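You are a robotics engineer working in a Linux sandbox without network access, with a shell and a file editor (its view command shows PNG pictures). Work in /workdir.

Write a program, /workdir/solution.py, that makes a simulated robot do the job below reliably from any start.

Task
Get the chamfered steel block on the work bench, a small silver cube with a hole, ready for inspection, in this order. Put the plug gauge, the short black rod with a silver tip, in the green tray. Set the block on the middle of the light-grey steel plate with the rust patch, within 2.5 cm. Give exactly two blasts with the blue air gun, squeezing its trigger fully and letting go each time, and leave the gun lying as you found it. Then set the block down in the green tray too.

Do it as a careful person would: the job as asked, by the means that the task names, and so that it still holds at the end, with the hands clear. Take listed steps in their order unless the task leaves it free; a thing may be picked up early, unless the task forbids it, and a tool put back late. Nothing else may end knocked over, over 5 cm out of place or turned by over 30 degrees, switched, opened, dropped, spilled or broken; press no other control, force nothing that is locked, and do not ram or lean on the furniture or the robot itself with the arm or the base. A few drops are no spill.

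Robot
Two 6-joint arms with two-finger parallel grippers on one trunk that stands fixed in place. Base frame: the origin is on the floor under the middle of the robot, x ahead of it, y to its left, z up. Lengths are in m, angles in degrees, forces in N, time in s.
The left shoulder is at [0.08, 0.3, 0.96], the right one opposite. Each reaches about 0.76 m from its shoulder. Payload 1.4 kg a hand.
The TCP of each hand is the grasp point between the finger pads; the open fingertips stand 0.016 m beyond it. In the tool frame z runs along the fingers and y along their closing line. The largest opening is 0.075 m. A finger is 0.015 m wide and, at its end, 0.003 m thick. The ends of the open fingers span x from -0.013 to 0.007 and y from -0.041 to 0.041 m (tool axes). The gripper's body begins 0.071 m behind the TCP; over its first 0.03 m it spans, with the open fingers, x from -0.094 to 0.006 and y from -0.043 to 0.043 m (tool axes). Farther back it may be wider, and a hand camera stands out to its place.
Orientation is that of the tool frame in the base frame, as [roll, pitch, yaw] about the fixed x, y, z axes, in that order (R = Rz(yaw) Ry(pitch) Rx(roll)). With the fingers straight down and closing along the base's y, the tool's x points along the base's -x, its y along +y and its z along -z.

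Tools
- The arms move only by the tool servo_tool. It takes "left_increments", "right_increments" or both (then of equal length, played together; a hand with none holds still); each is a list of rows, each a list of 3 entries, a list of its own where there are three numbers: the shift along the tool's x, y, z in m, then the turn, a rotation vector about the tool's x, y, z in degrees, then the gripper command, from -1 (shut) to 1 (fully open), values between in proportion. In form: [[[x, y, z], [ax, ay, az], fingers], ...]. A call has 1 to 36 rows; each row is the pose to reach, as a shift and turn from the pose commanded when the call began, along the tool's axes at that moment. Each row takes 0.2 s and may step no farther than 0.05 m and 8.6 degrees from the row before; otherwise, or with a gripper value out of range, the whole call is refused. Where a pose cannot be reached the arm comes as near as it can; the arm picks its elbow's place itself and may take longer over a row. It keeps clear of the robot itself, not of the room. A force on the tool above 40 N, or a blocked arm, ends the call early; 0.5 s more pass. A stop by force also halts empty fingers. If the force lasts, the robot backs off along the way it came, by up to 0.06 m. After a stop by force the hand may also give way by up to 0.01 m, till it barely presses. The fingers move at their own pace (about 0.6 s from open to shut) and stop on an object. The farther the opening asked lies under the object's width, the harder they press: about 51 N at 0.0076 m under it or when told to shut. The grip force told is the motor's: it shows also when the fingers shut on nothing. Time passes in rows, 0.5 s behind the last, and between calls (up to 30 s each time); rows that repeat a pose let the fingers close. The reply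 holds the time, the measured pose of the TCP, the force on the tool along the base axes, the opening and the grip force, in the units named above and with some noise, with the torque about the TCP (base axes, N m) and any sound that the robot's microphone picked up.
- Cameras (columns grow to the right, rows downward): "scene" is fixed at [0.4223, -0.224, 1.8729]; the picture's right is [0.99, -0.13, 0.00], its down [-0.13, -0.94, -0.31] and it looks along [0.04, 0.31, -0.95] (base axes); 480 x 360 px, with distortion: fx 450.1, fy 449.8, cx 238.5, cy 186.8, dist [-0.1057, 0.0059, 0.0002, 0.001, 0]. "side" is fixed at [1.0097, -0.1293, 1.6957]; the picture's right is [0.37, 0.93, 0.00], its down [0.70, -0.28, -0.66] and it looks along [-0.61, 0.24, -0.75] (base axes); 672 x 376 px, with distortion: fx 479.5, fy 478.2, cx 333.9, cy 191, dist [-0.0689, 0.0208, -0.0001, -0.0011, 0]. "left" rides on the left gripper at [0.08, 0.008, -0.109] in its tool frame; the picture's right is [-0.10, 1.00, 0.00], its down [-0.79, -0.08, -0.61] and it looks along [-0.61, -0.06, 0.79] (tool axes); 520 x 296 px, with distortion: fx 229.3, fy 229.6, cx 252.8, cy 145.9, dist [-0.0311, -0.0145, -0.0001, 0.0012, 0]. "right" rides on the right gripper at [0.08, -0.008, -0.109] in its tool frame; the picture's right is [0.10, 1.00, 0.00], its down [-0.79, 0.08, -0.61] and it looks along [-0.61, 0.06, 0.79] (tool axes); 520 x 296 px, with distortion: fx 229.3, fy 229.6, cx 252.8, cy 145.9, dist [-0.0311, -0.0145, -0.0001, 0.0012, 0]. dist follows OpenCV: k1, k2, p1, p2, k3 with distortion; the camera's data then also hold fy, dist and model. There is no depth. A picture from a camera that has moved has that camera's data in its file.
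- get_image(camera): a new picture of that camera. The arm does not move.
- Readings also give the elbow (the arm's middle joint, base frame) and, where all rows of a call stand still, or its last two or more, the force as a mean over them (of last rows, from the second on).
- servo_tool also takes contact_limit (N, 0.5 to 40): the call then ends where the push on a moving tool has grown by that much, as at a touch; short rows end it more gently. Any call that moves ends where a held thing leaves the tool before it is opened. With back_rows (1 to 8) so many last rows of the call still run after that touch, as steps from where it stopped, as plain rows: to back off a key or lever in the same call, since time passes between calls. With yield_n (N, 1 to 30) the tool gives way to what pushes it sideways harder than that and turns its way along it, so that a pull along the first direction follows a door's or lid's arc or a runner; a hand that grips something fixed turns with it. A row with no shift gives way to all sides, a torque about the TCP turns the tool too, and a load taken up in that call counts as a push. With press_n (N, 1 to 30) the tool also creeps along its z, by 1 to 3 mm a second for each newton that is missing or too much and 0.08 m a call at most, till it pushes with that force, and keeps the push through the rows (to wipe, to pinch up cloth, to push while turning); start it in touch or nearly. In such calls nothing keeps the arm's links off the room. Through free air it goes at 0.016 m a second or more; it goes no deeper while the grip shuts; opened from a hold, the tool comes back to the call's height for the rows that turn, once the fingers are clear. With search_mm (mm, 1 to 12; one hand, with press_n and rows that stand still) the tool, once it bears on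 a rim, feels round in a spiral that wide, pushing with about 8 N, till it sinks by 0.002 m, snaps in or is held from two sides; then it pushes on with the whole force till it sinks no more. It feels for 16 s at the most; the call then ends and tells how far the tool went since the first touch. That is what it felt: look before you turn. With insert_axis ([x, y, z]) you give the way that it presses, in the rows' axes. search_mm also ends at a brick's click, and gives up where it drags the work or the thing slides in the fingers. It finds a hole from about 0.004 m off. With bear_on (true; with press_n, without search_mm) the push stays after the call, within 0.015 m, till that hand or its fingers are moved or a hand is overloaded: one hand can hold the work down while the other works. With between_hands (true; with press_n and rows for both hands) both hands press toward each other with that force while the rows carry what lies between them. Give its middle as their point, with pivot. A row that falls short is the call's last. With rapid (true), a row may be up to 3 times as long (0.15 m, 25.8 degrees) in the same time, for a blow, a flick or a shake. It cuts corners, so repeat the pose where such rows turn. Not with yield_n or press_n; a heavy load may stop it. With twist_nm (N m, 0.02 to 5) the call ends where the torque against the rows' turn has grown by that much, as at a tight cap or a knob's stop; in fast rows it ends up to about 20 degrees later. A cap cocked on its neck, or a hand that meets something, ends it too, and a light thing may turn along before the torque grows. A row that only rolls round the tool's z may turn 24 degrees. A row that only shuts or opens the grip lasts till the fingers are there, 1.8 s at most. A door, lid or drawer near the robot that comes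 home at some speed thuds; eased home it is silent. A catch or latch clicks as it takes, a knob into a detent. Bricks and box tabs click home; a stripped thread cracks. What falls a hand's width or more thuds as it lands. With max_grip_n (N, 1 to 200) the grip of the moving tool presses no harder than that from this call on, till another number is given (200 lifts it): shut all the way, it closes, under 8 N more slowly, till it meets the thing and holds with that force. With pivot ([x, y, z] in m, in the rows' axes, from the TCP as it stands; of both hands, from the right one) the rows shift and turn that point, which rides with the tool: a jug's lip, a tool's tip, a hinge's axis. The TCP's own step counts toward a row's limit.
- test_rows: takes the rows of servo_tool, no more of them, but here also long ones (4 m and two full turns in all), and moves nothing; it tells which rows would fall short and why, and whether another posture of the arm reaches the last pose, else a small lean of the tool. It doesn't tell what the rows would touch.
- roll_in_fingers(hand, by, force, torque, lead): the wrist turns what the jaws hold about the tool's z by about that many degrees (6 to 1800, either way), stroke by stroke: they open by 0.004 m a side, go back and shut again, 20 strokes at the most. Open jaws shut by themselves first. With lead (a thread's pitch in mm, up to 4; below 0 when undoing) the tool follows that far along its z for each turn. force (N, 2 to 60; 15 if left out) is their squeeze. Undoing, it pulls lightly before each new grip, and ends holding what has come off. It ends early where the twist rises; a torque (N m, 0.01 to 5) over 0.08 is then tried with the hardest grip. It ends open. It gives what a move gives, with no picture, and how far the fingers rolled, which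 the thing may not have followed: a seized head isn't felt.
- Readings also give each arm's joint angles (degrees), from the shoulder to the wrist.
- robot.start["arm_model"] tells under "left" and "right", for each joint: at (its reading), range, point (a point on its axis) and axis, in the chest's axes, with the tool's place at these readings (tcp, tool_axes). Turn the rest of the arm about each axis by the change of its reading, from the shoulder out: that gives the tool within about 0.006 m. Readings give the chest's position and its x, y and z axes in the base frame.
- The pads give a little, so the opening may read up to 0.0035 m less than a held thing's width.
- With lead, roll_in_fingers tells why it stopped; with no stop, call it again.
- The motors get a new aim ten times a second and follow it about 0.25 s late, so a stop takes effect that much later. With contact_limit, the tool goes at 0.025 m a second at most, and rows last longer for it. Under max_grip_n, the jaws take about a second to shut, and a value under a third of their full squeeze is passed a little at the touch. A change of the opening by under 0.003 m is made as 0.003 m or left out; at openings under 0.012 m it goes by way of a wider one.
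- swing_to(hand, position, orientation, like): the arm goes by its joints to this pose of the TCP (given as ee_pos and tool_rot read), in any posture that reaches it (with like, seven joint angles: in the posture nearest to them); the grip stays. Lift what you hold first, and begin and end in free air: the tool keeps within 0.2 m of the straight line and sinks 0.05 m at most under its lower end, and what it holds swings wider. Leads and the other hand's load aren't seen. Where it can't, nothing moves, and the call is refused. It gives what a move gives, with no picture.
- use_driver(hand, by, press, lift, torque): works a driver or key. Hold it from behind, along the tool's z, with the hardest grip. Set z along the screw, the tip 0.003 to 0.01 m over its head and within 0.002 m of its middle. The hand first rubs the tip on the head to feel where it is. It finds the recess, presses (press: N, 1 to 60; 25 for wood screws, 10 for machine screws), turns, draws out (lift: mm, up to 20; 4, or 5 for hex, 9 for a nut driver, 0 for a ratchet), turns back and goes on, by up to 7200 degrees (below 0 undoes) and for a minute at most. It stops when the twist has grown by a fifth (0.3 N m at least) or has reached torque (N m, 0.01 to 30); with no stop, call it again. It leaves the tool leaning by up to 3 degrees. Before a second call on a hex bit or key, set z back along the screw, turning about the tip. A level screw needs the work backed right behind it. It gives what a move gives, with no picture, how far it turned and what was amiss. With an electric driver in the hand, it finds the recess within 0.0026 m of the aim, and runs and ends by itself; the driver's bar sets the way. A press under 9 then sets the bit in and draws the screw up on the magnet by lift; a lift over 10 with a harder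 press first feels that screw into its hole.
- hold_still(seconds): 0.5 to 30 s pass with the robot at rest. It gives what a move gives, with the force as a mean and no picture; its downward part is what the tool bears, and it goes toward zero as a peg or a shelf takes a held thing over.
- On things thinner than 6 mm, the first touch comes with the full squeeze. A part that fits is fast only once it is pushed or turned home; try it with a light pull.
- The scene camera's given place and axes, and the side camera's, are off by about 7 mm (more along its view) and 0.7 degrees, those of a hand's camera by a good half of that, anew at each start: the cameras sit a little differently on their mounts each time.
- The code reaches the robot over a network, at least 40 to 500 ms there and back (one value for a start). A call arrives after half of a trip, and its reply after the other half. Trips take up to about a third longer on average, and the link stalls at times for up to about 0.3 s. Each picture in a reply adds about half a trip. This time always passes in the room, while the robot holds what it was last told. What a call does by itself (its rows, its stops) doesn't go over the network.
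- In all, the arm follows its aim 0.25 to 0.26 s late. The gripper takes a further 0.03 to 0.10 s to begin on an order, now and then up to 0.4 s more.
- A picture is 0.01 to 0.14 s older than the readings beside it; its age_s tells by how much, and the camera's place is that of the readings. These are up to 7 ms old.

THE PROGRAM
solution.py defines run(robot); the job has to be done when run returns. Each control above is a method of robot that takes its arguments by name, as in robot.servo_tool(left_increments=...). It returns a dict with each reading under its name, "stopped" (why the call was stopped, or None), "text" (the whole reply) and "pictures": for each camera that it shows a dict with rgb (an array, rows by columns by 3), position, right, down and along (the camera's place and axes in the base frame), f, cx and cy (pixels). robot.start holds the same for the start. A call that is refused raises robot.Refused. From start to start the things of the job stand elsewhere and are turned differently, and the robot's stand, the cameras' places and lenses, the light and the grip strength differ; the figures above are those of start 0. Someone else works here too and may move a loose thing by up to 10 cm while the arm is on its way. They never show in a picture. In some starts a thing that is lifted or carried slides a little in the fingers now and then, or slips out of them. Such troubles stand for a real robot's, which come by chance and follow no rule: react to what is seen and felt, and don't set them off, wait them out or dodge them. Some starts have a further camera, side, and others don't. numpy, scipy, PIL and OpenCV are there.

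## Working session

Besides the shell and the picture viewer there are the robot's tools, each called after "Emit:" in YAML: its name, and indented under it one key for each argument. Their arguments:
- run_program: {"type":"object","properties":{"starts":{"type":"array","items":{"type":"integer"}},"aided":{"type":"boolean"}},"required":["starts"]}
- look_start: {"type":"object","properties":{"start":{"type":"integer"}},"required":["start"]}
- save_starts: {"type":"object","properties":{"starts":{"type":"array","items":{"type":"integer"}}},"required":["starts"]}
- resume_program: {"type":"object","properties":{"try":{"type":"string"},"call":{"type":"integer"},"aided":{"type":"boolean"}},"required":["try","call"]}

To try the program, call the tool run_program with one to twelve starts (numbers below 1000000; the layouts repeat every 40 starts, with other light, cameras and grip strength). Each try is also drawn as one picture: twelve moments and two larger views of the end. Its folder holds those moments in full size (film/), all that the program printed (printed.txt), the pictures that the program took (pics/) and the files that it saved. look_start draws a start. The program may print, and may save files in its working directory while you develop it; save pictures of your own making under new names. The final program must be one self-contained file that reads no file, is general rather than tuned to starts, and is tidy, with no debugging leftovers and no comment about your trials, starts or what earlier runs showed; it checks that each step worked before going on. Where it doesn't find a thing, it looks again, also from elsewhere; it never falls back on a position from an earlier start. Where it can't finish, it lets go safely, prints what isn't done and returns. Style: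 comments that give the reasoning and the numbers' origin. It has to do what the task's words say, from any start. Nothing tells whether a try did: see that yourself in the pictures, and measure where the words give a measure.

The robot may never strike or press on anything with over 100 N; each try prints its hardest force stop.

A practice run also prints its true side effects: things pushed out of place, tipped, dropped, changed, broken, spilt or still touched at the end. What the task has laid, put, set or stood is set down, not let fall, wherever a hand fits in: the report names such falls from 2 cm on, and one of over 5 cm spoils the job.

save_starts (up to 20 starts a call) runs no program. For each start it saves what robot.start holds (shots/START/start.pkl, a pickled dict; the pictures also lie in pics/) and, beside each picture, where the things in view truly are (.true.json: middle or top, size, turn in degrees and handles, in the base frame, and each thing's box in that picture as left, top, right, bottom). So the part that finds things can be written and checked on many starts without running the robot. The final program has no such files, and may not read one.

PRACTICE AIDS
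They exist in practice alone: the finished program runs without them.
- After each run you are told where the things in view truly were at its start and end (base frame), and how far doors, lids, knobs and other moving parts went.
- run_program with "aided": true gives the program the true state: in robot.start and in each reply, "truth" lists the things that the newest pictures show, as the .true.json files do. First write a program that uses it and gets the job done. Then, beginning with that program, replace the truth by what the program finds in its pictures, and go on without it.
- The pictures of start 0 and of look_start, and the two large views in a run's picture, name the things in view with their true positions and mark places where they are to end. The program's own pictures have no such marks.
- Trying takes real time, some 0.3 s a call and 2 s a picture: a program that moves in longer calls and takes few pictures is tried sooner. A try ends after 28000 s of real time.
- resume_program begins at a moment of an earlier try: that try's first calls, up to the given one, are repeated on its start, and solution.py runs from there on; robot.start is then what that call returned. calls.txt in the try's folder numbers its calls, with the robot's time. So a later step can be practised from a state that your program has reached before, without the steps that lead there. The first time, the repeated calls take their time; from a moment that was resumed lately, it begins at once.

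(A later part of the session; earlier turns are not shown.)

```bash
cd /workdir; cat src/p3*.py src/p4*.py
```

```text
# ---------------------------------------------------------------------------------------------
# The arm's geometry
# ---------------------------------------------------------------------------------------------

@dataclass
class Pose:
    """A place with its axes as columns, or an array of many."""
    at: np.ndarray
    axes: np.ndarray

    def __getitem__(self, index):
        return Pose(self.at[index], self.axes[index])

    @property
    def heading(self):
        """The way that the fingers point, seen from above."""
        return np.arctan2(self.axes[..., 1, 2], self.axes[..., 0, 2])

    def to_map(self, points):
        return self.at[..., None, :] + np.asarray(points, float) @ np.swapaxes(self.axes, -1, -2)

    def shifted(self, shift):
        return Pose(self.at + shift, self.axes)

    def at_height(self, height):
        return Pose(self.at * [1, 1, 0] + height * UP, self.axes)

    def backed(self, distance):
        """Drawn back along the fingers, but at 45 degrees to the bench or more, so that even a
        flat hand comes in over what lies in front of a thing, such as the air hose."""
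        way = -self.axes[..., 2]
        way[..., 2] = np.maximum(way[..., 2], np.hypot(way[..., 0], way[..., 1]))
        return self.shifted(distance * way / np.linalg.norm(way, axis=-1, keepdims=True))

    def towards(self, other, share):
        turned = Rotation.from_rotvec(share * rotation_vector(other.axes @ self.axes.T)).as_matrix()
        return Pose(self.at + share * (other.at - self.at), turned @ self.axes)

    def angle_to(self, other):
        return float(np.linalg.norm(rotation_vector(other.axes @ self.axes.T)))


def tool_axes(heading, tilt, roll=0.0):
    """Fingers tilted from straight down towards a heading; without roll they close level."""
    return turn(2, heading) @ turn(1, np.pi - np.asarray(tilt)) @ turn(2, roll)


class Linkage:
    """Closed-form kinematics, with the sizes taken from the robot's arm model.

    A turntable carries three links in an upright plane, and then a wrist that yaws and rolls.
    The six joints are counted so that all are 0 with the arm stretched straight up.
    """

    def __init__(self, start, side):
        model = start["arm_model"][side]
        points = np.array(model["point"]) + start["chest position"]
        turntable, shoulder, _, elbow, pitch, on_yaw_axis, on_roll_axis = points
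        roll_axis = np.array(model["axis"][6])
        wrist = on_roll_axis + roll_axis * (roll_axis @ (on_yaw_axis - on_roll_axis))
        links = np.diff([shoulder, elbow, pitch, wrist], axis=0)
        self.lengths = np.linalg.norm(links, axis=1)
        self.base = np.array([*turntable[:2], shoulder[2]])
        self.shoulder_offset = np.linalg.norm(shoulder - self.base)
        self.tool = np.array(model["tool_axes"]) @ (np.array(model["tcp"]) + start["chest position"] - wrist)
        # The forearm is cranked, so the elbow is straight at a reading above zero.
        crank = model["at"][3] * DEG - np.arccos(links[0] @ links[1] / (self.lengths[0] * self.lengths[1]))
        ranges = np.delete(np.array(model["range"]), 2, axis=0) * DEG
        self.ranges = ranges + np.array([0, 0, -crank, crank, -np.pi / 2, 0])[:, None]

    def forward(self, joints):
        leans = np.cumsum(joints[1:4])
        table = turn(2, joints[0])
        wrist = self.base + table @ [self.shoulder_offset + self.lengths @ np.sin(leans), 0,
                                     self.lengths @ np.cos(leans)]
        axes = table @ turn(1, leans[-1]) @ turn(0, joints[4]) @ turn(2, joints[5])
        return Pose(wrist + axes @ self.tool, axes)

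    def inverse(self, pose, least_bend=0.0):
        """The joints, and how much reach is to spare with the elbow bent by `least_bend`.

        A pose beyond that reach is drawn in level, keeping its height and its axes.
        """
        wrist = pose.at - pose.axes @ self.tool - self.base
        heading = np.arctan2(wrist[..., 1], wrist[..., 0])
        local = turn(2, -heading) @ pose.axes
        lean = np.arctan2(local[..., 0, 2], local[..., 2, 2]) % (2 * np.pi)
        yaw = -np.arcsin(local[..., 1, 2])
        roll = np.arctan2(local[..., 1, 0], local[..., 1, 1])
        upper, fore, short = self.lengths
        out = np.hypot(wrist[..., 0], wrist[..., 1]) - self.shoulder_offset - short * np.sin(lean)
        up = wrist[..., 2] - short * np.cos(lean)
        longest = upper ** 2 + fore ** 2 + 2 * upper * fore * np.cos(least_bend)
        spare = np.sqrt(np.maximum(longest - up ** 2, 0)) - out
        out = out + np.minimum(spare, 0)
        bend = np.arccos(np.clip((out ** 2 + up ** 2 - upper ** 2 - fore ** 2) / (2 * upper * fore), -1, 1))
        shoulder = np.arctan2(out, up) - np.arctan2(fore * np.sin(bend), upper + fore * np.cos(bend))
        return np.stack([heading, shoulder, bend, lean - shoulder - bend, yaw, roll], -1), spare

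    def reachable(self, pose, least_bend):
        """The nearest pose that the arm's controller takes without complaint."""
        joints, _ = self.inverse(pose, least_bend)
        return self.forward(np.clip(joints, self.ranges[:, 0] + DEG, self.ranges[:, 1] - DEG))


# The gripper in its tool frame. A finger's back lies this far behind its pad, from root to tip.
OPEN = 0.075
FINGER_Z = np.array([-66, -52, -46, -38, -30, -22, -15, -8, 0, 7, 14]) * MM
FINGER_BACK = np.array([23, 23, 20.2, 16.8, 13.5, 10.1, 7.1, 5.3, 4.0, 2.7, 1.5]) * MM
FINGER_FRONT = 0.007  # x of the face that is turned to the hand camera
FINGER_END = 0.016
BODY_POINTS = grid(np.linspace(-0.094, 0.006, 5), np.linspace(-0.043, 0.043, 5), [-0.071, -0.1, -0.13])


def finger_corners(opening, side):
    """Points whose hull is one finger; it widens away from the camera towards its root."""
    return np.array([(x, side * (opening / 2 + y), z)
                     for z, back, far in [(FINGER_END, 0.002, -0.008), (-0.052, 0.023, -0.04), (-0.071, 0.023, -0.05)]
                     for x in (FINGER_FRONT, far) for y in (0, back)])


# ---------------------------------------------------------------------------------------------
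# A hand that knows where it is
# ---------------------------------------------------------------------------------------------

def grain(grey, usable, fine):
    """The fine pattern of a picture with light and shade taken out, at even contrast."""
    usable = usable.astype(np.float32)

    def blurred(image, width):
        return (cv2.GaussianBlur(image * usable, (0, 0), width)
                / np.maximum(cv2.GaussianBlur(usable, (0, 0), width), 1e-3))

    pattern = blurred(grey, fine) - blurred(grey, 7)
    return pattern / np.sqrt(blurred(pattern ** 2, 10) + 1e-4) * usable


def match_grain(view, rays, scene, things, reach, half):
    """Spots of the bench top, the pixels at which a hand's view shows them, and how surely.

    The scene picture is redrawn as the hand should see it. Patches of that, `half` pixels to
    each side, are then sought in the real view up to `reach` pixels away.
    """
    directions = rays @ view.axes.T
    per_drop = 1 / np.maximum(-directions[..., 2], 1e-3)
    ground = view.position + directions * (per_drop * (view.position[2] - BENCH))[..., None]
    bare, bare_in_scene = view.clear.copy(), scene.clear.copy()
    for thing in things:
        if thing.kind is TRAY:  # its stained floor serves as well as the bench
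            inside = (abs(thing.to_own(ground)[..., :2]) < TRAY_OUTSIDE).all(-1)
            ground -= directions * (inside * per_drop * (TRAY_FLOOR - BENCH))[..., None]
        for part in thing.shape.solids:
            view.cover(bare, thing.to_map(part.vertices), 3)
            scene.cover(bare_in_scene, thing.to_map(part.vertices), 2)
    in_scene = scene.project(ground)
    near = np.linalg.norm(ground - view.position, axis=2) < 0.8
    usable = near & (bare > 0) & (pick_pixels(bare_in_scene, in_scene) > 0)
    seen = cv2.copyMakeBorder(grain(view.grey, usable, 1.5), *[reach] * 4, cv2.BORDER_CONSTANT)
    drawn = grain(pick_pixels(scene.grey, in_scene), usable, 1.0)
    rows, columns = usable.shape
    matches = []
    for row, column in grid(np.arange(half, rows - half, 10), np.arange(half, columns - half, 10)):
        patch = np.s_[row - half:row + half + 1, column - half:column + half + 1]
        if not usable[row, column] or usable[patch].mean() < 0.8:
            continue
        area = seen[row - half:row + half + 1 + 2 * reach, column - half:column + half + 1 + 2 * reach]
        sureness = cv2.matchTemplate(area, drawn[patch], cv2.TM_CCOEFF_NORMED)
        _, best, _, (i, j) = cv2.minMaxLoc(sureness)
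        if best > 0.4 and 0 < i < 2 * reach and 0 < j < 2 * reach:
            # A parabola through the peak and its neighbours gives fractions of a pixel.
            before, after = sureness[[j, j - 1], [i - 1, i]], sureness[[j, j + 1], [i + 1, i]]
            fraction = (before - after) / (2 * (before - 2 * best + after) - 1e-9)
            matches.append([*ground[row, column], *(fraction + [column + i - reach, row + j - reach]), best])
    matches = np.reshape(matches, (-1, 6))
    return matches[:, :3], matches[:, 3:5], matches[:, 5]


class Hand:
    """One arm with its gripper and camera. It is given poses in the map's frame.

    The readings' error is kept as six joint offsets and a shift of the map, in a Kalman filter
    that each picture of the hand camera updates.
    """

    # At first: joints good to 2.5 degrees, and the map to the scene camera's 7 mm and 0.7 degrees
    # at 1 m. From one picture to the next, posture and load change the error by a tenth of that.
    FIRST_DOUBT = np.array([2.5 * DEG] * 6 + [0.014] * 3)
    DRIFT = FIRST_DOUBT / 10
    MOUNT_SHIFTS = grid(*[span(0.010, 0.001)] * 3)

    def __init__(self, robot, side):
        self.robot, self.side = robot, side
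        self.linkage = Linkage(robot.start, side)
        self.errors = np.zeros(9)
        self.doubt = np.diag(self.FIRST_DOUBT ** 2)
        self.fingers = 1.0
        self.take(robot.start)
        self.aim, self.aim_is_guess = self.read, False
        camera = View(robot.start["pictures"][side])
        self.rays = camera.rays()
        self.mount = Pose(self.read.axes.T @ (camera.position - self.read.at), self.read.axes.T @ camera.axes)
        self.mount_votes = np.zeros(len(self.MOUNT_SHIFTS))
        self.mount_shift = np.zeros(3)

    # Readings

    def take(self, reply):
        self.read = Pose(np.array(reply[f"{self.side}_ee_pos"], float),
                         Rotation.from_euler("xyz", reply[f"{self.side}_tool_rot"], degrees=True).as_matrix())
        self.opening = reply[f"{self.side}_opening"]
        self.reply = reply

    def in_map(self, read, errors):
        return self.linkage.forward(self.linkage.inverse(read)[0] + errors[:6]).shifted(errors[6:])

    def as_read(self, pose):
        joints, _ = self.linkage.inverse(pose.shifted(-self.errors[6:]))
        return self.linkage.forward(joints - self.errors[:6])

    @property
    def pose(self):
        return self.in_map(self.read, self.errors)

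    def solids(self):
        """Sets of points whose hulls are the forearm, the gripper's body and the fingers."""
        pose, joint = self.pose, grid(*[[-0.04, 0.04]] * 3)
        elbow, wrist = joint + self.reply[f"{self.side}_elbow"], joint + pose.at - pose.axes @ self.linkage.tool
        return ([np.vstack([elbow, wrist]), np.vstack([wrist, pose.to_map(BODY_POINTS)])]
                + [pose.to_map(finger_corners(self.opening, side)) for side in (-1, 1)])

    # Looking

    def picture(self):
        return View(self.robot.get_image(camera=self.side)["pictures"][self.side])

    def on_tool(self, view):
        """The view placed in the tool's frame, with the gripper marked as being in the way."""
        view = view.placed(self.mount.at + self.mount_shift, self.mount.axes)
        for side in (-1, 1):
            view.cover(view.clear, finger_corners(self.opening, side), 3)
        view.cover(view.clear, grid([0.006, -0.094], [-0.043, 0.043], [-0.1, -0.06]), 3)
        return view

    def look(self, scene, things):
        """Take a picture and learn from it. Returns the view, placed in the map, and whether
        the bench was recognised in it."""
        self.take(self.robot.hold_still(seconds=0.6))
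        view = self.picture()
        axes = view.axes @ self.mount.axes.T
        read = Pose(view.position - axes @ self.mount.at, axes)
        if self.opening > OPEN - 0.003:
            self.find_fingers(view.placed(self.mount.at, self.mount.axes))
        on_tool = self.on_tool(view)

        def placed(errors):
            pose = self.in_map(read, errors)
            return view.placed(pose.to_map([on_tool.position])[0], pose.axes @ on_tool.axes)

        known = self.find_self(placed, scene, things)
        return placed(self.errors), known

    def find_fingers(self, view):
        """The camera sits some millimetres off its given place; the open fingers' backs show it."""
        z = np.linspace(-0.058, 0.014, 37)
        for side in (-1, 1):
            back = side * (self.opening / 2 + np.interp(z, FINGER_Z, FINGER_BACK))
            points = np.column_stack([np.full_like(z, FINGER_FRONT), back, z])
            along = np.gradient(view.project(points) @ [1, 1j])
            direction = field_direction("dark", -side * 1j * along)
            seen = pick_pixels(view.fields["dark"], view.project(points - self.MOUNT_SHIFTS[:, None]))
            self.mount_votes += (seen * direction).sum(-1).mean(-1)
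        self.mount_shift = self.MOUNT_SHIFTS[self.mount_votes.argmax()]

    def find_self(self, placed, scene, things):
        """Fit the errors to ever closer matches of the bench's grain."""
        prior = np.linalg.inv(self.doubt + np.diag(self.DRIFT ** 2))
        errors = self.errors
        # 36 pixels cover 6 degrees and a centimetre. Once the errors are known, a third will do.
        lost = np.allclose(errors, 0)
        for reach, half, spread in [(36 if lost else 14, 20, 3.0), (8, 16, 1.0), (4, 14, 0.7), (3, 14, 0.7)]:
            spots, pixels, sureness = match_grain(placed(errors), self.rays, scene, things, reach, half)
            if len(spots) < 10:
                return False
            miss = pixels - placed(errors).project(spots)
            if reach > 8:  # a wide search gives many false matches: start from the largest flock
                apart = np.linalg.norm(miss - miss[:, None], axis=2)
                miss = miss - miss[(apart < 5).sum(1).argmax()]
            for _ in range(8):
                expected = placed(errors).project(spots)
                slope = np.stack([placed(errors + step).project(spots) - expected
                                  for step in 1e-5 * np.eye(9)], -1) / 1e-5
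                # Patches overlap and share their faults, so each counts as good to 2 pixels only.
                weight = (sureness / 2) ** 2 / (1 + (miss ** 2).sum(1) / spread ** 2)
                information = prior + np.einsum("n,nij,nik->jk", weight, slope, slope)
                pull = np.einsum("n,nij,ni->j", weight, slope, pixels - expected) + prior @ (self.errors - errors)
                errors = errors + np.linalg.solve(information, pull)
                miss = pixels - placed(errors).project(spots)
        # Chance alone brings up to about 40 patches into line.
        if (np.linalg.norm(miss, axis=1) < 1.5).sum() < 50:
            return False
        self.errors, self.doubt = errors, np.linalg.inv(information)
        return True

    def as_load(self, thing):
        """A thing just gripped, in the tool's frame; the fingers have squared and centred it."""
        pose = self.pose
        askew = wrap(pose.heading - thing.yaw, min(thing.kind.symmetry, np.pi))
        return Thing(thing.kind, (thing.at - pose.at) @ pose.axes * [1, 0, 1], 0.0,
                     pose.axes.T @ turn(2, thing.yaw + askew) @ thing.lean, thing.tipped)

    def slide(self, load):
        """How far up or down a load has gone between the pads since it was gripped."""
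        view = self.on_tool(self.picture())
        shifts = grid(span(0.003, 0.001), span(0.032, 0.001), span(0.012, 0.006)) @ view.axes.T
        # The full 30 mm or so that the pads allow have to fit better by 0.1 to be believed.
        scores = outline_scores(view, load, shifts) - np.linalg.norm(shifts, axis=1) / 0.3
        return abs(shifts[scores.argmax()] @ self.pose.axes[2])

    # Moving

    def drive(self, aims, **options):
        """Command these poses, one to a row. Returns why the robot stopped early, if it did."""
        while aims:
            rows = [[(self.aim.axes.T @ (aim.at - self.aim.at)).tolist(),
                     (rotation_vector(self.aim.axes.T @ aim.axes) / DEG).tolist(), self.fingers]
                    for aim in aims[:36]]
            self.take(self.robot.servo_tool(**{f"{self.side}_increments": rows}, **options))
            if self.reply["stopped"]:
                self.aim, self.aim_is_guess = self.read, True
                return self.reply["stopped"]
            # A row that falls short is a call's last; the rest are sent again from there.
            short = re.search(r"out of reach.*?row (\d+)", self.reply["text"])
            done = int(short[1]) if short else len(rows)
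            self.aim, aims = aims[done - 1], aims[done:]
        return None

    def steer(self, aims, **options):
        """Like drive, but the poses are kept within reach and cut into rows of legal length."""
        # Near a straight elbow, small torques read as huge forces, which stop an arm that lifts
        # the block. Keeping it bent by 28 degrees instead of 10 costs 16 mm of reach.
        laden = self.fingers == -1 and self.opening > 0.03
        rows = [self.aim]
        for aim in (self.linkage.reachable(aim, (28 if laden else 10) * DEG) for aim in aims):
            last = rows[-1]
            count = int(max(np.linalg.norm(aim.at - last.at) / 0.045, aim.angle_to(last) / (8 * DEG))) + 1
            rows += [last.towards(aim, piece / count) for piece in range(1, count + 1)]
        return self.drive(rows[1:], **options)

    def move(self, *poses, speed=0.15):
        """Go through these poses on straight lines.

        The soft arm rests some way off its command. That lead is kept up, so that it is the
        hand which arrives at the pose, not the command.
        """
        lead_at, lead_axes = self.aim.at - self.read.at, self.read.axes.T @ self.aim.axes
        aims, last = [], self.pose
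        for pose in poses:
            # Rows of 0.2 s, turning by 6 degrees at the most.
            count = int(max(np.linalg.norm(pose.at - last.at) / (0.2 * speed), last.angle_to(pose) / (6 * DEG))) + 1
            for piece in range(1, count + 1):
                read = self.as_read(last.towards(pose, piece / count))
                aims.append(Pose(read.at + lead_at, read.axes @ lead_axes))
            last = pose
        return self.steer(aims)

    def settle(self, pose, within=0.003, tries=4):
        """Take up what friction and load have left over."""
        for _ in range(tries):
            if np.linalg.norm(self.pose.at - pose.at) < within and self.pose.angle_to(pose) < 1.5 * DEG:
                break
            stopped = self.move(pose, speed=0.05)
            if stopped:
                return stopped
        return None

    def rise(self, pose, step=np.inf):
        """Go up to a pose. A load first has to bend the arm, by up to 5 cm, before it follows."""
        for _ in range(14):
            height = self.pose.at[2]
            if height > pose.at[2] - 0.003:
                break
            stopped = self.move(pose.at_height(min(pose.at[2], height + step)), speed=0.08)
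            if stopped:
                return stopped
        return None

    @property
    def sag(self):
        """How far the hand hangs under its command; negative where it rests on something."""
        return self.aim.at[2] - self.read.at[2]

    def bear_down(self, pose, depth):
        """Sink towards a pose and past it, until the command lies `depth` under the resting hand."""
        for _ in range(14):
            before = self.pose.at[2]
            step = np.clip(self.sag + depth, 0.005, 0.012)
            stopped = self.move(pose.at_height(before - step), speed=0.04)
            if stopped or (self.sag < -depth and before - self.pose.at[2] < step / 2):
                return stopped
        return "nothing was felt under the hand"

    def relax(self):
        """Take the push off whatever the hand rests on."""
        self.steer([self.aim.towards(self.read, share) for share in (0.3, 0.6, 0.9)])

    def set_fingers(self, opening):
        """Returns the robot's report, which names any sound that was heard."""
        self.fingers = 2 * opening / OPEN - 1
        self.drive([self.aim])
        heard = self.reply["text"]
        self.take(self.robot.hold_still(seconds=0.5))
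        return heard + self.reply["text"]

    def posture(self, outward, radius, height, tilt):
        """A pose with the whole arm in one upright plane, turned outward from straight ahead."""
        heading = outward * np.sign(self.linkage.base[1])
        at = self.linkage.base + radius * np.array([np.cos(heading), np.sin(heading), 0])
        return Pose(np.array([at[0], at[1], height]), tool_axes(heading, tilt))

    def bearing(self, at):
        return np.arctan2(at[..., 1] - self.linkage.base[1], at[..., 0] - self.linkage.base[0])

    def park(self, outward=20 * DEG):
        """Up over the tallest things, and back beside the trunk, out of the scene camera's way."""
        parked = self.posture(outward, 0.30, BENCH + 0.15, 15 * DEG)
        here = self.pose
        if np.linalg.norm(here.at - parked.at) > 0.04:
            self.move(here.at_height(max(here.at[2], BENCH + 0.11)), parked)
        if self.aim_is_guess:  # folded up like this, the arm rests within 3 mm of its command
            self.aim, self.aim_is_guess = self.read, False
```

```bash
cd /workdir; cat src/p5*.py
```

```text
# ---------------------------------------------------------------------------------------------
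# Choosing poses
# ---------------------------------------------------------------------------------------------

APPROACH = 0.085  # a hand comes in along its fingers from this far; from there it sees what it is after
RELEASE = 0.022   # the fingers let go by opening this much, more than the 4 mm a side that the hand springs back

# The bench is nearly as high as the shoulders, so the farther a thing lies, the flatter the hand
# has to be. Beyond 58 degrees its camera would touch the bench.
TILTS = np.array([30, 35, 40, 44, 48, 52, 55, 58]) * DEG

CAMERA_POINTS = grid(span(0.011, 0.011), span(0.011, 0.011), [-0.022, -0.011, 0])  # a cube behind its lens


def finger_points(opening, shut):
    """Points in the space that the fingers sweep between two openings, for one opening or many."""
    z, across, outward, side = grid(np.array([16, 10, 4, -3, -10, -25, -40, -55, -70]) * MM,
                                    [0, 0.5, 1], [0, 0.5, 1], [-1, 1]).T
    x = FINGER_FRONT + across * (np.interp(z, [-0.071, FINGER_END], [-0.05, -0.010]) - FINGER_FRONT)
    back = np.asarray(opening)[..., None] / 2 + np.interp(z, FINGER_Z, FINGER_BACK)
    return np.stack(np.broadcast_arrays(x, side * (shut / 2 + outward * (back - shut / 2)), z), -1)


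def body_room(hand, poses, things):
    """How near the gripper's body and camera come to the bench or to a thing."""
    points = poses.to_map(np.vstack([BODY_POINTS, hand.mount.to_map(CAMERA_POINTS)]))
    return np.min([points[..., 2] - BENCH] + [thing.distance(points) for thing in things], axis=0).min(-1)


def finger_room(poses, fingers, things, level):
    """How near the fingers come to whatever stands higher than the level that they work on."""
    points = poses.to_map(fingers)
    distances = [thing.distance(points) for thing in things if thing.top > level + MM]
    return np.min([np.ones(points.shape[:-1])] + distances, axis=0).min(-1)


def want(value, ample):
    """0 where a value is ample, rising to 1 as it runs out."""
    return (1 - np.minimum(value, ample) / ample) ** 2


def flatness(tilt):
    """Cost of a flat hand, which sees less and holds less well than a steep one."""
    return ((tilt - TILTS[0]) / 0.4) ** 2


def pose_costs(hand, poses, fingers, things, level):
    """Costs for being short of reach or of room; infinite for poses that can't be taken."""
    # The elbow stays bent by 13 degrees, both truly and by its reading; see Hand.steer.
    joints, spare = hand.linkage.inverse(poses.shifted(-hand.errors[6:]), 13 * DEG + max(hand.errors[2], 0))
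    read, ranges = joints - hand.errors[:6], hand.linkage.ranges
    able = (spare > 0) & ((read > ranges[:, 0] + 6 * DEG) & (read < ranges[:, 1] - 6 * DEG)).all(-1)
    costs = np.full(len(able), np.inf)
    if able.any():
        fingers = np.broadcast_to(fingers, (len(able),) + fingers.shape[-2:])[able]
        body = np.minimum(*[body_room(hand, poses[able].backed(back), things) for back in (0, 0.025)])
        tips = np.minimum(*[finger_room(poses[able].backed(back), fingers, things, level) for back in (0, 0.025)])
        # The hand gets to within about 4 mm of a pose, so the last few millimetres count most.
        cramped = 4 * want(np.minimum(body, tips), 0.02) + 10 * want(tips, 0.006)
        stretched = want(spare[able], 0.025) + 4 * want(spare[able], 0.008)
        costs[able] = np.where((body > 0.005) & (tips > 0.002), cramped + stretched, np.inf)
    return costs


def tip_drop(tilt):
    """How far the fingertips' lowest corner lies under the TCP."""
    return FINGER_END * np.cos(tilt) + FINGER_FRONT * np.sin(tilt)


def ahead(heading):
    return np.stack([np.cos(heading), np.sin(heading), np.zeros_like(heading)], -1)


def nearest(hands, thing):
    return min(hands, key=lambda hand: np.linalg.norm(hand.linkage.base - thing.at))


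def grasp_poses(at, heading, tilt, short, height):
    """The TCP lies `short` before a point and `height` above it."""
    offset = UP * np.asarray(height)[..., None] - ahead(heading) * np.asarray(short)[..., None]
    return Pose(at + offset, tool_axes(heading, tilt))


def grasps(thing):
    """Poses and openings for taking the block or the gauge, with their costs.

    Either one turns into line with the closing fingers, so these may come a little askew.
    """
    if thing.kind is BLOCK:
        side, askew, tilt, short, height, opening = grid(
            np.arange(4) * np.pi / 2, span(16 * DEG, 8 * DEG), TILTS, [0.004, 0.009, 0.014],
            [0.008, 0.012, 0.016, 0.020, 0.024], [OPEN, 0.060]).T
        poses = grasp_poses(thing.vertices.mean(0), thing.yaw + side + askew, tilt, short, height)
        slack = (opening - abs(poses.axes[..., 1] @ (thing.vertices - thing.vertices.mean(0)).T).max(1) * 2) / 2
        costs = (askew / (14 * DEG)) ** 2 + ((short - 0.004) / 0.009) ** 2 + ((height - 0.008) / 0.007) ** 2
    else:
        # Best by the handle near the rod's middle; in a narrow place by an end, or off its axis.
        side, askew, tilt, along, aside, opening = grid(
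            [0, np.pi], span(24 * DEG, 6 * DEG), TILTS, [-0.012, -0.034, 0.034],
            span(0.003, 0.003), [0.055, 0.034, 0.025, 0.018]).T
        at = thing.to_map(np.column_stack([along, aside, 0 * along]))
        poses = grasp_poses(at, thing.yaw + side + askew, tilt, 0.006, tip_drop(tilt) + 0.002)
        slack = opening / 2 - np.where(along > 0, 0.006, 0.009) - abs(aside) - 0.012 * abs(np.sin(askew))
        costs = (askew / (18 * DEG)) ** 2 + 2 * (abs(along) > 0.02) + 100 * abs(aside)
    costs = costs + flatness(tilt) + 4 * want(slack, 0.014) + 10 * want(slack, 0.005)
    return poses[slack > 0], opening[slack > 0], costs[slack > 0]


def carried(pose, thing, spot, swing, pitch):
    """Where a hand that has taken a thing at this pose must go to put it on a spot, if it swings
    round the vertical on the way, and pitches about its closing line to a steeper tilt."""
    corners = (thing.vertices - pose.at) @ pose.axes
    corners[:, 1] -= corners[:, 1].mean()  # the fingers draw it into their middle
    axes = pose.axes @ turn(1, pitch)
    corners = corners @ axes.T
    return Pose(spot - turn(2, swing) @ [*corners.mean(0)[:2], corners[:, 2].min()], turn(2, swing) @ axes)


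def places(hand, kind, target, things):
    """Spots and headings at which a thing may be set down on the plate or in the tray, with costs."""
    if target.kind is PLATE:
        spots = grid(span(0.008, 0.004), span(0.008, 0.004), [PLATE_TOP - BENCH])
        costs = (np.linalg.norm(spots[:, :2], axis=1) / 0.007) ** 2
    else:
        spots = grid(span(0.09, 0.015), span(0.06, 0.015), [TRAY_FLOOR - BENCH])
        # The side by the plate is the shorter way, and keeps the hand off the vice on the other side.
        plate = next(thing for thing in things if thing.kind is PLATE)
        costs = 5 * np.linalg.norm(target.to_map(spots) - plate.at, axis=1)
    index, swing = grid(np.arange(len(spots)), span(40 * DEG, 10 * DEG)).T
    spots, costs = target.to_map(spots)[index.astype(int)], costs[index.astype(int)]
    headings = hand.bearing(spots) + swing
    rim = Pose(spots, turn(2, headings)).to_map(kind.solids[0].vertices * [1, 1, 0] + 0.005 * UP)
    rim = np.concatenate([rim, (rim + np.roll(rim, 1, 1)) / 2], 1)
    room = np.min([thing.distance(rim).min(-1) for thing in things if thing.kind is not PLATE], axis=0)
    costs = np.where(room > 0.006, costs + 2 * want(room, 0.035) + 20 * want(room, 0.016) + 0.3 * swing ** 2, np.inf)
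    return spots, headings, costs


@dataclass
class Plan:
    cost: float
    hand: Hand
    grasp: Pose
    opening: float
    target: Thing
    spot: np.ndarray   # where the middle of the thing's underside is to go
    swing: float
    pitch: float


def transfers(hands, thing, target, things, missed=(), pitch=0.0):
    """For each hand, and each place on the target that it can reach, the best plan to get there.

    Without a pitch the thing lands as flat as it lay. With one, it is a block to be stood up.
    """
    others = [other for other in things if other.kind is not thing.kind]
    poses, openings, grasp_costs = grasps(thing)
    if pitch:  # let go at a lean of less than 49 degrees, its diagonal's slope, it tips onto its underside
        lean = np.arccos((thing.crown @ poses.axes * (poses.axes[:, 2] @ turn(1, pitch))).sum(1))
        fit = lean < 38 * DEG
        poses, openings, grasp_costs = poses[fit], openings[fit], (grasp_costs + (lean / (20 * DEG)) ** 2)[fit]
    for miss in missed:  # a grasp that has missed would miss again
        apart = sum(np.linalg.norm(poses.backed(back).at - miss.backed(back).at, axis=1) for back in (0, 0.05))
        grasp_costs = grasp_costs + 2 * want(apart, 0.03)
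    # Grasps with the same tilt, height and overhang get to the same places: the best of each sort will do.
    hold = poses.at - thing.foot
    traits = np.column_stack([poses.axes[:, 2, 2], hold[:, 2], (hold * ahead(poses.heading)).sum(1) / 10])
    _, sorts = np.unique(traits.round(3), axis=0, return_inverse=True)
    closing = finger_points(openings, np.where(thing.kind is BLOCK, BLOCK.width, 0.012))
    releasing = finger_points(thing.kind.width + RELEASE, thing.kind.width)
    plans = []
    for hand in hands:
        costs = grasp_costs + pose_costs(hand, poses, closing, others, thing.at[2])
        spots, headings, spot_costs = places(hand, thing.kind, target, others)
        if target.kind is PLATE:
            # The hand on the tray's side has to take it up again, so leave it square to that hand.
            next_hand = nearest(hands, next(other for other in others if other.kind is TRAY))
            askew = wrap(headings - next_hand.bearing(spots), np.pi / 2 if thing.kind is BLOCK else np.pi)
            spot_costs = spot_costs + 3 * askew ** 2
        totals, best = np.full(len(spots), np.inf), {}
        for grasp in sorted((np.where(sorts == sort, costs, np.inf).argmin() for sort in set(sorts)), key=costs.item):
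            swings = headings - poses[grasp].heading
            tried = np.flatnonzero(costs[grasp] + spot_costs < totals)
            ends = carried(poses[grasp], thing, spots[tried], swings[tried], pitch)
            end_costs = costs[grasp] + spot_costs[tried] + pose_costs(hand, ends, releasing, others, spots[0, 2])
            for place, cost in zip(tried, end_costs):
                if cost < totals[place]:
                    totals[place] = cost
                    best[place] = Plan(cost, hand, poses[grasp], openings[grasp], target,
                                       spots[place], swings[place], pitch)
        plans += best.values()
    return plans


def leave_room(plans, later):
    """Add to each plan what it will cost the best of the later ones to stay well away from its spot."""
    spots, costs = np.array([plan.spot for plan in later]), np.array([plan.cost for plan in later])
    for plan in plans:
        plan.cost += (costs + 30 * want(np.linalg.norm(spots - plan.spot, axis=1), 0.10)).min() - costs.min()


def rightings(hands, block, plate, tray, things, missed):
    """Plans for a block on its side: a flat hand takes it from its top, and sets it down steeply.
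    If no hand can, it is first turned on the plate so that its top faces the hand by the tray."""
    plans = [plan for target in (plate, tray) for pitch in np.array([30, 42, 54, 66]) * DEG
             for plan in transfers(hands, block, target, things, missed, pitch)]
    if not plans:
        plans = transfers(hands, block, plate, things, missed)
        for plan in plans:
            plan.cost += 20 * abs(wrap(block.yaw + plan.swing + np.pi - nearest(hands, tray).bearing(plan.spot)))
    return plans


def carrying_height(hand, goal, hold, things):
    """The TCP's height on the lowest level path to a goal that clears everything by 15 mm.

    The underside of the load lies `hold` below the TCP. The lower it is carried, the less far it
    falls if it slips.
    """
    path = [hand.pose.towards(goal, share) for share in np.linspace(0, 1, 50)]
    path = Pose(np.array([pose.at for pose in path]), np.array([pose.axes for pose in path]))
    track = path.at_height(BENCH).at
    passed = [other.top for other in things if other.distance(track).min() < 0.06]
    height = max(passed, default=BENCH) + hold + 0.015
    while body_room(hand, path.at_height(height), things).min() < 0.015:
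        height += 0.003
    return height


def cheapest(hands, poses, costs_for):
    """The hand and the pose with the least cost, or None."""
    costs = np.array([costs_for(hand) for hand in hands])
    which, best = np.unravel_index(costs.argmin(), costs.shape)
    return (hands[which], poses[best]) if np.isfinite(costs.min()) else None


def plan_spread(hands, gauge, things):
    """For a gauge that has fallen against the plate, the tray or both, with no room for a finger
    beside it: a hand, and a pose for its shut fingers just off the gauge's end, or None."""
    walls = [thing for thing in things if thing.kind in (PLATE, TRAY) and thing.distance(gauge.vertices).min() < 0.012]
    if not walls:
        return None
    along, aside, side, askew, tilt = grid([-0.07, -0.058, 0.058, 0.07], span(0.010, 0.002), [0, np.pi],
                                           span(12 * DEG, 6 * DEG), TILTS).T
    at = gauge.to_map(np.column_stack([along, aside, 0 * along]))
    poses = grasp_poses(at, gauge.yaw + side + askew, tilt, 0.006, tip_drop(tilt) + 0.004)
    # Pushed near a corner, a thing would turn more than it shifts.
    off_middle = np.linalg.norm(at - walls[0].at, axis=1)
    off_wall = np.max([wall.distance(at) for wall in walls], axis=0)
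    costs = 100 * off_middle + 400 * np.maximum(off_wall, 0.010) + (askew / (12 * DEG)) ** 2 + flatness(tilt)
    costs[off_wall > 0.025] = np.inf  # beyond the fingers' stroke
    return cheapest(hands, poses, lambda hand: costs + pose_costs(hand, poses, finger_points(0, 0), things, BENCH))


def plan_drag(hands, block, things):
    """For a block that no hand can grip where it lies: a hand, its pose, and the way to draw it.

    Rolled on its side, with its camera out of the way, a hand can lie flatter and so reach farther.
    The tip of its lower finger then presses on the middle of the block's top, or just short of it:
    pressed and drawn at its near edge, the block would tip over.
    """
    hand = nearest(hands, block)
    side, swing, tilt, short = grid([-1, 1], span(16 * DEG, 8 * DEG), np.arange(60, 85, 2) * DEG, [0, 0.006]).T
    axes = tool_axes(hand.bearing(block.at) + swing, tilt, -side * 70 * DEG)
    tips = np.column_stack([FINGER_FRONT + 0 * side, side * (OPEN / 2 + 0.002), 0.015 + short])
    poses = Pose(block.to_map(UP * BLOCK.height) - np.einsum("nij,nj->ni", axes, tips), axes)
    fingers = finger_points(OPEN, OPEN)
    costs = (pose_costs(hand, poses, fingers, things, BENCH) + ((tilt - 60 * DEG) / (14 * DEG)) ** 2
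             + swing ** 2 + 500 * short)
    pose = poses[costs.argmin()]
    heading, length = grid(hand.bearing(block.at) + span(105 * DEG, 15 * DEG), [0.02, 0.035, 0.05]).T
    ways = -ahead(heading) * length[:, None]
    rim = np.vstack([block.vertices, (block.vertices + np.roll(block.vertices, 1, 0)) / 2])
    swept = rim + np.linspace(0, 1, 6)[:, None, None, None] * ways[:, None]
    room = np.min([thing.distance(swept).min(-1) for thing in things], axis=0)
    # At 0.62 m from the turntable, with 35 mm free all round, the block is easy to grip.
    too_far = np.maximum(np.linalg.norm((block.at + ways - hand.linkage.base)[:, :2], axis=1) - 0.62, 0)
    ends = Pose(pose.at + ways, np.tile(pose.axes, (len(ways), 1, 1)))
    way_costs = 150 * too_far + 6 * want(room[-1], 0.035) + 10 * length + pose_costs(hand, ends, fingers, things, BENCH)
    way_costs[room.min(0) < np.minimum(room[0], 0.006) - MM] = np.inf
    return (hand, pose, ways[way_costs.argmin()]) if np.isfinite(costs.min() + way_costs.min()) else None


def plan_squeeze(hands, gun, things):
    """The hand and pose for pinching trigger and handle of the gun where it lies, or None.

    The fingers close near the trigger's end, where it has the most leverage. As they open, the
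    trigger stays flat against its finger, so the gun ends up unturned if they come at the angle
    of the trigger's face, 35 degrees. At a larger angle they would spin the gun round.
    """
    askew, tilt = grid(np.array([-18, -12, -6, 0]) * DEG, TILTS).T
    poses = grasp_poses(gun.to_map([0.056, 0.012, 0]), gun.yaw + 35 * DEG + askew, tilt, 0.004, tip_drop(tilt) + 0.005)
    others = [other for other in things if other is not gun]
    costs = (askew / (6 * DEG)) ** 2 + flatness(tilt)
    return cheapest(hands, poses, lambda hand: costs + 4 * want(body_room(hand, poses, [gun]), 0.02)
                    + pose_costs(hand, poses, finger_points(OPEN, 0.04), others, BENCH))
```

```bash
cd /workdir; cat src/p6*.py
```

```text
# ---------------------------------------------------------------------------------------------
# The job
# ---------------------------------------------------------------------------------------------

class Upset(Exception):
    """A step didn't go as planned. It is begun again after a fresh look."""


def unhindered(stopped):
    if stopped:
        raise Upset(stopped)


class Job:
    KINDS = (PLATE, TRAY, GUN, GAUGE, BLOCK)  # what may lie underneath is found first
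    TRAVEL = BENCH + 0.13                     # an empty hand passes over the vice at this height
    # Outward turns of an arm from which its camera sees the bench, the middle of it first.
    LOOKOUTS = np.array([-32, -10, -50, 12]) * DEG

    def __init__(self, robot):
        self.robot = robot
        self.hands = [Hand(robot, side) for side in ("left", "right")]
        self.scene = self.gun_as_found = None
        self.things = {}
        self.backdrops = {}
        self.doubted = {}  # where things lay when they last seemed to have been moved
        self.missed = []   # poses at which a grasp has failed
        self.slipped = False
        self.drags = self.spreads = self.blasts = 0

    def all_but(self, kind=None):
        return [thing for thing in self.things.values() if thing.kind is not kind]

    # Finding things

    def scene_view(self):
        view = View(self.robot.get_image(camera="scene")["pictures"]["scene"])
        for hand in self.hands:
            for solid in hand.solids():
                view.cover(view.clear, solid, 1)
        return view

    def hand_view(self, hand, outward):
        """A wide stretch of bench as a hand sees it, or None if it can't tell where it is."""
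        hand.move(hand.posture(outward, 0.5, BENCH + 0.14, 35 * DEG))
        view, known = hand.look(self.scene, self.all_but())
        hand.park()
        return view if known else None

    def views(self):
        """Pictures to search in: from above, again with the arms farther back, then from the hands."""
        for outward in (20 * DEG, 50 * DEG):
            for hand in self.hands:
                hand.park(outward)
            self.scene = self.scene_view()
            yield self.scene
        yield from filter(None, (self.hand_view(hand, outward) for outward in self.LOOKOUTS for hand in self.hands))

    def fit(self, view, thing):
        if thing.kind in (BLOCK, GAUGE):
            supports = [self.things[kind] for kind in self.KINDS[:self.KINDS.index(thing.kind)] if kind in self.things]
            for _ in range(2):  # if it lies higher than thought, it is nearer along the line of sight
                level, sight = thing.at[2], view.position - thing.at
                thing = rested(thing, supports)
                thing = refine(view, replace(thing, at=thing.at + sight * [1, 1, 0] * (thing.at[2] - level) / sight[2]))
            return thing
        return refine(view, thing)

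    def tumbled(self, view, guess):
        """The best pose near a guess for a block that has dropped, and may have fallen over."""
        fits = [self.fit(view, Thing(BLOCK, guess.at, yaw, tipped=tipped))
                for tipped, period in [(False, 90), (True, 180)] for yaw in np.arange(0, period, 15) * DEG]
        block = max(fits, key=partial(likeness, view))
        # On its side it looks the same from both ends. Its top is the higher end if it leans. If not,
        # the top faces away from the rim that it toppled off, or the way that a hand has turned it since.
        last, tray = self.things[BLOCK], self.things[TRAY]
        own = tray.to_own(block.at)[:2]
        beyond = abs(own) - TRAY_OUTSIDE
        off_rim = turn(2, tray.yaw)[:, beyond.argmax()] * np.sign(own * beyond)[beyond.argmax()]
        if block.crown @ (3 * UP + (last.crown if last.tipped else off_rim)) > 0:
            return block
        return replace(block, yaw=block.yaw + np.pi, lean=turn(2, np.pi) @ block.lean @ turn(2, np.pi))

    def find(self, view, kind):
        """Look for a thing where it was last, and then everywhere. Returns it, or None."""
        presence = np.zeros_like(view.grey)
        if view is self.scene and kind in self.backdrops:
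            presence = self.backdrops[kind].presence(view)

        def changed(fit):
            under = presence[view.silhouette(fit)]
            return under.sum() / max(under.size, 1)

        last = self.things.get(kind)
        fits = [self.fit(view, replace(last, tipped=False))] if last else []
        # From one picture to the next, the score of a thing at rest changes by less than 0.08.
        if fits and not last.tipped and likeness(view, fits[0]) > max(last.score, kind.least + 0.15) - 0.08:
            return fits[0]
        fits += [self.fit(view, guess) for guess in likely_places(view, kind, presence / 4)]
        fits = [fit for fit in fits if likeness(view, fit) > kind.least]
        if kind is BLOCK and self.slipped and view is self.scene:
            # Wedged on an edge it scores as little as 0.5, but the change in the picture bears it out.
            dropped = [self.tumbled(view, guess) for guess in likely_places(view, TIPPED, presence, count=3)]
            fits += [fit for fit in dropped if fit.score > 0.45 and changed(fit) > 0.6]
        return max(fits, key=lambda fit: likeness(view, fit) + changed(fit) / 4, default=None)

    def survey(self):
        """Draw the hands back and find all things anew."""
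        missing = list(self.KINDS)
        for view in self.views():
            for thing in filter(None, (self.find(view, kind) for kind in tuple(missing))):
                missing.remove(thing.kind)
                self.things[thing.kind] = thing
                self.backdrops.setdefault(thing.kind, Backdrop(self.scene, thing)).update(self.scene, thing)
            if not missing:
                return
        self.things.pop(missing[0], None)
        raise Unfinished(f"the {missing[0].name} is nowhere to be seen")

    def calibrate(self, hand):
        if not any(self.hand_view(hand, outward) for outward in self.LOOKOUTS):
            raise Unfinished(f"the {hand.side} hand doesn't recognise the bench")

    def doubt(self, thing):
        """Break the step off for a new survey, unless the last one has already put the same
        doubt to rest: then the thing is merely hard to see with the arm out."""
        if thing.kind not in self.doubted or gap(self.doubted[thing.kind], thing) > 0.004:
            self.doubted[thing.kind] = thing
            raise Upset(f"the {thing.kind.name} isn't where it was")

    def confirm_from_above(self, thing):
        """Check that nobody has moved a thing since the last survey."""
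        fit = refine(self.scene_view(), thing)
        if fit.score < 0.75 * thing.score or gap(fit, thing) > 0.004:
            self.doubt(thing)

    def confirm_half_hidden(self, thing):
        """The same where an arm hides much of the thing's outline: it counts as moved only if
        that outline fits clearly better somewhere else."""
        view = self.scene_view()
        found = self.find(view, thing.kind)
        if found and found.score > best_fit(view, thing, 0.006, 0.001, span(4 * DEG, DEG)).score + 0.2:
            self.doubt(thing)

    def confirm(self, hand, thing):
        """Check that a thing is still where the hand is heading.

        A steep hand sees it well. A flat one sees little more than its side, which scores from
        0.3 to 0.5, while the bare bench stays under 0.3. The scene camera has the last word.
        """
        view, _ = hand.look(self.scene, self.all_but())
        fit = best_fit(view, thing, 0.012, 0.001, span(8 * DEG, 2 * DEG))
        if 0.3 < fit.score < 0.52:
            self.confirm_half_hidden(thing)
        elif fit.score < 0.52 or gap(fit, thing) > 0.009:
            self.confirm_from_above(thing)

    def rests(self, kind, target):
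        if kind not in self.things or target not in self.things or self.things[kind].tipped:
            return False
        thing, under = self.things[kind], self.things[target]
        if target is PLATE:  # 25 mm are allowed; the rest is left for the error of measuring
            return gap(thing, under) < 0.017
        return thing.at[2] < TRAY_FLOOR + MM and (abs(under.to_own(thing.vertices)[:, :2]) < TRAY_OUTSIDE).all()

    # Handling

    def come_to(self, hand, pose, thing, opening=OPEN):
        """Bring the hand to a pose by a thing. The last stretch goes one way only, since the
        joints' friction throws the hand off by up to a centimetre whenever they turn back."""
        hover = pose.backed(APPROACH)
        unhindered(hand.move(hover.at_height(max(self.TRAVEL, hover.at[2] + 0.02))))
        # Fingers that have yet to be narrowed for a place low on the bench stay over the tray's rim.
        for back in (APPROACH, 0.055 if opening < OPEN and pose.at[2] < BENCH + 0.03 else 0.04):
            unhindered(hand.move(pose.backed(back), speed=0.1))
            self.confirm(hand, thing)
        if opening < OPEN:
            hand.set_fingers(opening)
        for back in (0.022, 0.010, 0, 0, 0):
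            goal = pose.backed(back)
            if np.linalg.norm(hand.pose.at - goal.at) > 0.004 or hand.pose.angle_to(goal) > 1.5 * DEG:
                unhindered(hand.move(goal, speed=0.05))
            # In free air, friction holds the hand 15 mm above its command at the most.
            if hand.sag < -0.025 and hand.pose.at[2] > pose.at[2] + 0.006:
                self.missed.append(pose)
                raise Upset("the fingers came down on something")

    def carry(self, plan, thing):
        hand = plan.hand
        self.come_to(hand, plan.grasp, thing, plan.opening)
        hand.set_fingers(0)
        # The gauge's tip is 5 mm thinner than its handle; a leaning block is up to 14 mm wider.
        if not -0.009 < hand.opening - thing.kind.width < (0.016 if thing.kind is BLOCK else 0.004):
            self.missed.append(plan.grasp)
            raise Upset(f"the fingers didn't close on the {thing.kind.name}")
        taken, placed = hand.pose, carried(hand.pose, thing, plan.spot, plan.swing, plan.pitch)
        load = hand.as_load(thing)
        slid = self.bring_over(hand, placed, load)
        try:
            self.confirm_half_hidden(plan.target)
        except Upset:  # the one place known to be free is where it came from
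            self.bring_over(hand, taken, load)
            raise
        unhindered(hand.move(placed.shifted((slid + 0.008) * UP), speed=0.05))
        self.things[thing.kind] = replace(thing, at=plan.spot, yaw=thing.yaw + plan.swing)
        unhindered(hand.bear_down(placed, 0.012))
        hand.relax()
        hand.set_fingers(min(hand.opening + RELEASE, OPEN))

    def bring_over(self, hand, goal, load):
        """Carry a load until it is over a goal. Returns how far it has slid in the fingers.

        That, and the arm's sag, which changes with its reach, are made up for every 7 cm.
        """
        hold, slid, before = -(load.vertices @ goal.axes[2]).min(), 0.0, np.inf
        for _ in range(12):
            height = carrying_height(hand, goal, hold + slid, self.all_but(load.kind))
            # As the arm bends, it also draws the load back. Short steps keep that to a few mm.
            unhindered(hand.rise(hand.pose.at_height(height), step=0.014))
            seen, left = hand.slide(load), np.linalg.norm((goal.at - hand.pose.at)[:2])
            if seen > slid + 0.007:  # less than that is within the error of the grasp
                slid = seen
            elif 0.012 < left < before - 0.003:  # at the end of its reach the arm gets no nearer
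                before = left
                unhindered(hand.move(hand.pose.towards(goal, 1 / np.ceil(left / 0.07)).at_height(height)))
            else:
                break
        return slid

    def drag(self, hand, pose, way):
        """Draw the block along the bench with one fingertip on its top."""
        self.come_to(hand, pose.shifted(0.012 * UP), self.things[BLOCK])
        self.drags += 1
        unhindered(hand.bear_down(pose, 0.045))
        pressed = hand.pose
        count = int(np.linalg.norm(way) / 0.012) + 1
        for piece in range(1, count + 1):
            unhindered(hand.move(pressed.shifted(way * piece / count), speed=0.03))
            if hand.pose.at[2] < pressed.at[2] - 0.005:  # the finger is sliding over the edge
                break
        hand.relax()

    def spread(self, hand, pose):
        """Ease the plate or the tray off the gauge, by a centimetre or so, with the backs of the fingers."""
        self.come_to(hand, pose, self.things[GAUGE], opening=0)
        self.spreads += 1
        for opening in (0.025, 0.035, 0.045, 0.025):
            hand.set_fingers(opening)

    def withdraw(self, hand):
        """Set down what the hand may still hold, and go straight up, so that the fingers don't
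        scrape along what they have let go."""
        if hand.fingers == -1:
            if hand.opening > 0.008:
                hand.bear_down(hand.pose, 0.014)
                hand.relax()
            hand.set_fingers(min(hand.opening + RELEASE, OPEN))
        if hand.pose.at[2] < BENCH + 0.09:
            hand.rise(hand.pose.shifted(0.045 * UP))
        if hand.fingers < 1:
            hand.set_fingers(OPEN)

    # Steps

    def plan(self, thing, target):
        if thing.tipped:
            plans = rightings(self.hands, thing, self.things[PLATE], self.things[TRAY], self.all_but(), self.missed)
        else:
            plans = transfers(self.hands, thing, target, self.all_but(), self.missed)
        if thing.kind is GAUGE and target.kind is TRAY:  # the block has to go in there as well
            at = self.things[PLATE].to_map([0, 0, PLATE.height])
            block = Thing(BLOCK, at, nearest(self.hands, target).bearing(at))
            later = transfers(self.hands, block, target, self.all_but(GAUGE))
            if later:
                leave_room(plans, later)
        return min(plans, key=lambda plan: plan.cost, default=None)

    def put(self, kind, target):
        """Take a thing to the target, or first make that possible."""
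        thing = self.things[kind]
        plan = self.plan(thing, self.things[target])
        if not plan and target is TRAY and not self.rests(kind, PLATE):  # the other hand may pass it on
            plan = self.plan(thing, self.things[PLATE])
        # A plan costs 1 to 4 where there is ample room and reach.
        cost, on_bench = plan.cost if plan else np.inf, thing.at[2] < TRAY_FLOOR
        if on_bench and kind is BLOCK and (not plan or (cost > 7 and self.drags < 3)):
            way_out = plan_drag(self.hands, thing, self.all_but(BLOCK))
            if way_out:
                return self.drag(*way_out)
        if on_bench and kind is GAUGE and cost > 5 and self.spreads < 2:
            way_out = plan_spread(self.hands, thing, self.all_but())
            if way_out:
                return self.spread(*way_out)
        if not plan:
            raise Unfinished(f"no hand can take the {kind.name} to the {target.name}")
        return self.carry(plan, thing)

    def blow(self):
        gun = self.things[GUN]
        plan = plan_squeeze(self.hands, gun, self.all_but())
        if not plan:
            raise Unfinished("no hand can get at the air gun's trigger")
        hand, pose = plan
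        self.come_to(hand, pose, gun)
        self.confirm_from_above(self.things[BLOCK])
        # The squeeze pulls the soft arm aside, and a hand may have brushed the hose before. While
        # the gun is held it is therefore put back as it was found, unless that is so far off that
        # someone else must have moved it. Letting go turns it by about -5 degrees.
        found = self.gun_as_found if gap(self.gun_as_found, gun) < 0.06 else gun
        home = Pose(found.to_map(gun.to_own(pose.at)), turn(2, found.yaw - gun.yaw + 5 * DEG) @ pose.axes)
        while self.blasts < 2:
            # The trigger clicks at the end of its travel. Handle and trigger together then
            # measure about 37 mm here, against 53 mm at rest and 24 mm for the handle alone.
            squeezed = "click" in hand.set_fingers(0) or 0.031 < hand.opening < 0.041
            if squeezed:
                self.blasts += 1
                hand.settle(home)
            hand.set_fingers(OPEN)
            if not squeezed:
                raise Upset("the trigger didn't go home")
        # The trigger's spring throws the handle against its finger, which would rub the gun round
        # on the way up. Half of the 22 mm that the fingers have to spare takes it clear.
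        hand.settle(home.shifted(-0.010 * home.axes[:, 1]))

    def steps_left(self):
        """What the last survey shows still to be done, in order, each with the way to do it."""
        blown = self.blasts >= 2
        steps = [("plug gauge into the tray", self.rests(GAUGE, TRAY), partial(self.put, GAUGE, TRAY)),
                 ("block onto the plate", blown or self.rests(BLOCK, PLATE), partial(self.put, BLOCK, PLATE)),
                 ("two blasts", blown, self.blow),
                 ("block into the tray", blown and self.rests(BLOCK, TRAY), partial(self.put, BLOCK, TRAY))]
        return {name: step for name, done, step in steps if not done}

    def do(self):
        self.survey()
        self.gun_as_found = self.things[GUN]
        for hand in self.hands:
            self.calibrate(hand)
        for _ in range(24):  # six goes for each step
            steps = list(self.steps_left().values())
            if not steps:
                return
            try:
                steps[0]()
            except (Upset, self.robot.Refused) as upset:
                print("Looking again:", upset)
                self.slipped |= any(hand.fingers == -1 for hand in self.hands)
            for hand in self.hands:
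                self.withdraw(hand)
            self.survey()
        if self.steps_left():
            raise Unfinished("too many goes have failed")

    def stand_clear(self):
        for hand in self.hands:
            with suppress(self.robot.Refused):
                self.withdraw(hand)
                hand.park()


def run(robot):
    job = Job(robot)
    try:
        job.do()
    except (Unfinished, robot.Refused) as why:
        job.stand_clear()
        print(f"Stopped, because {why}. Not done: {', '.join(job.steps_left()) or 'the last check'}.")
    else:
        print("Done: the plug gauge and the block are in the tray, and two blasts were given.")
```

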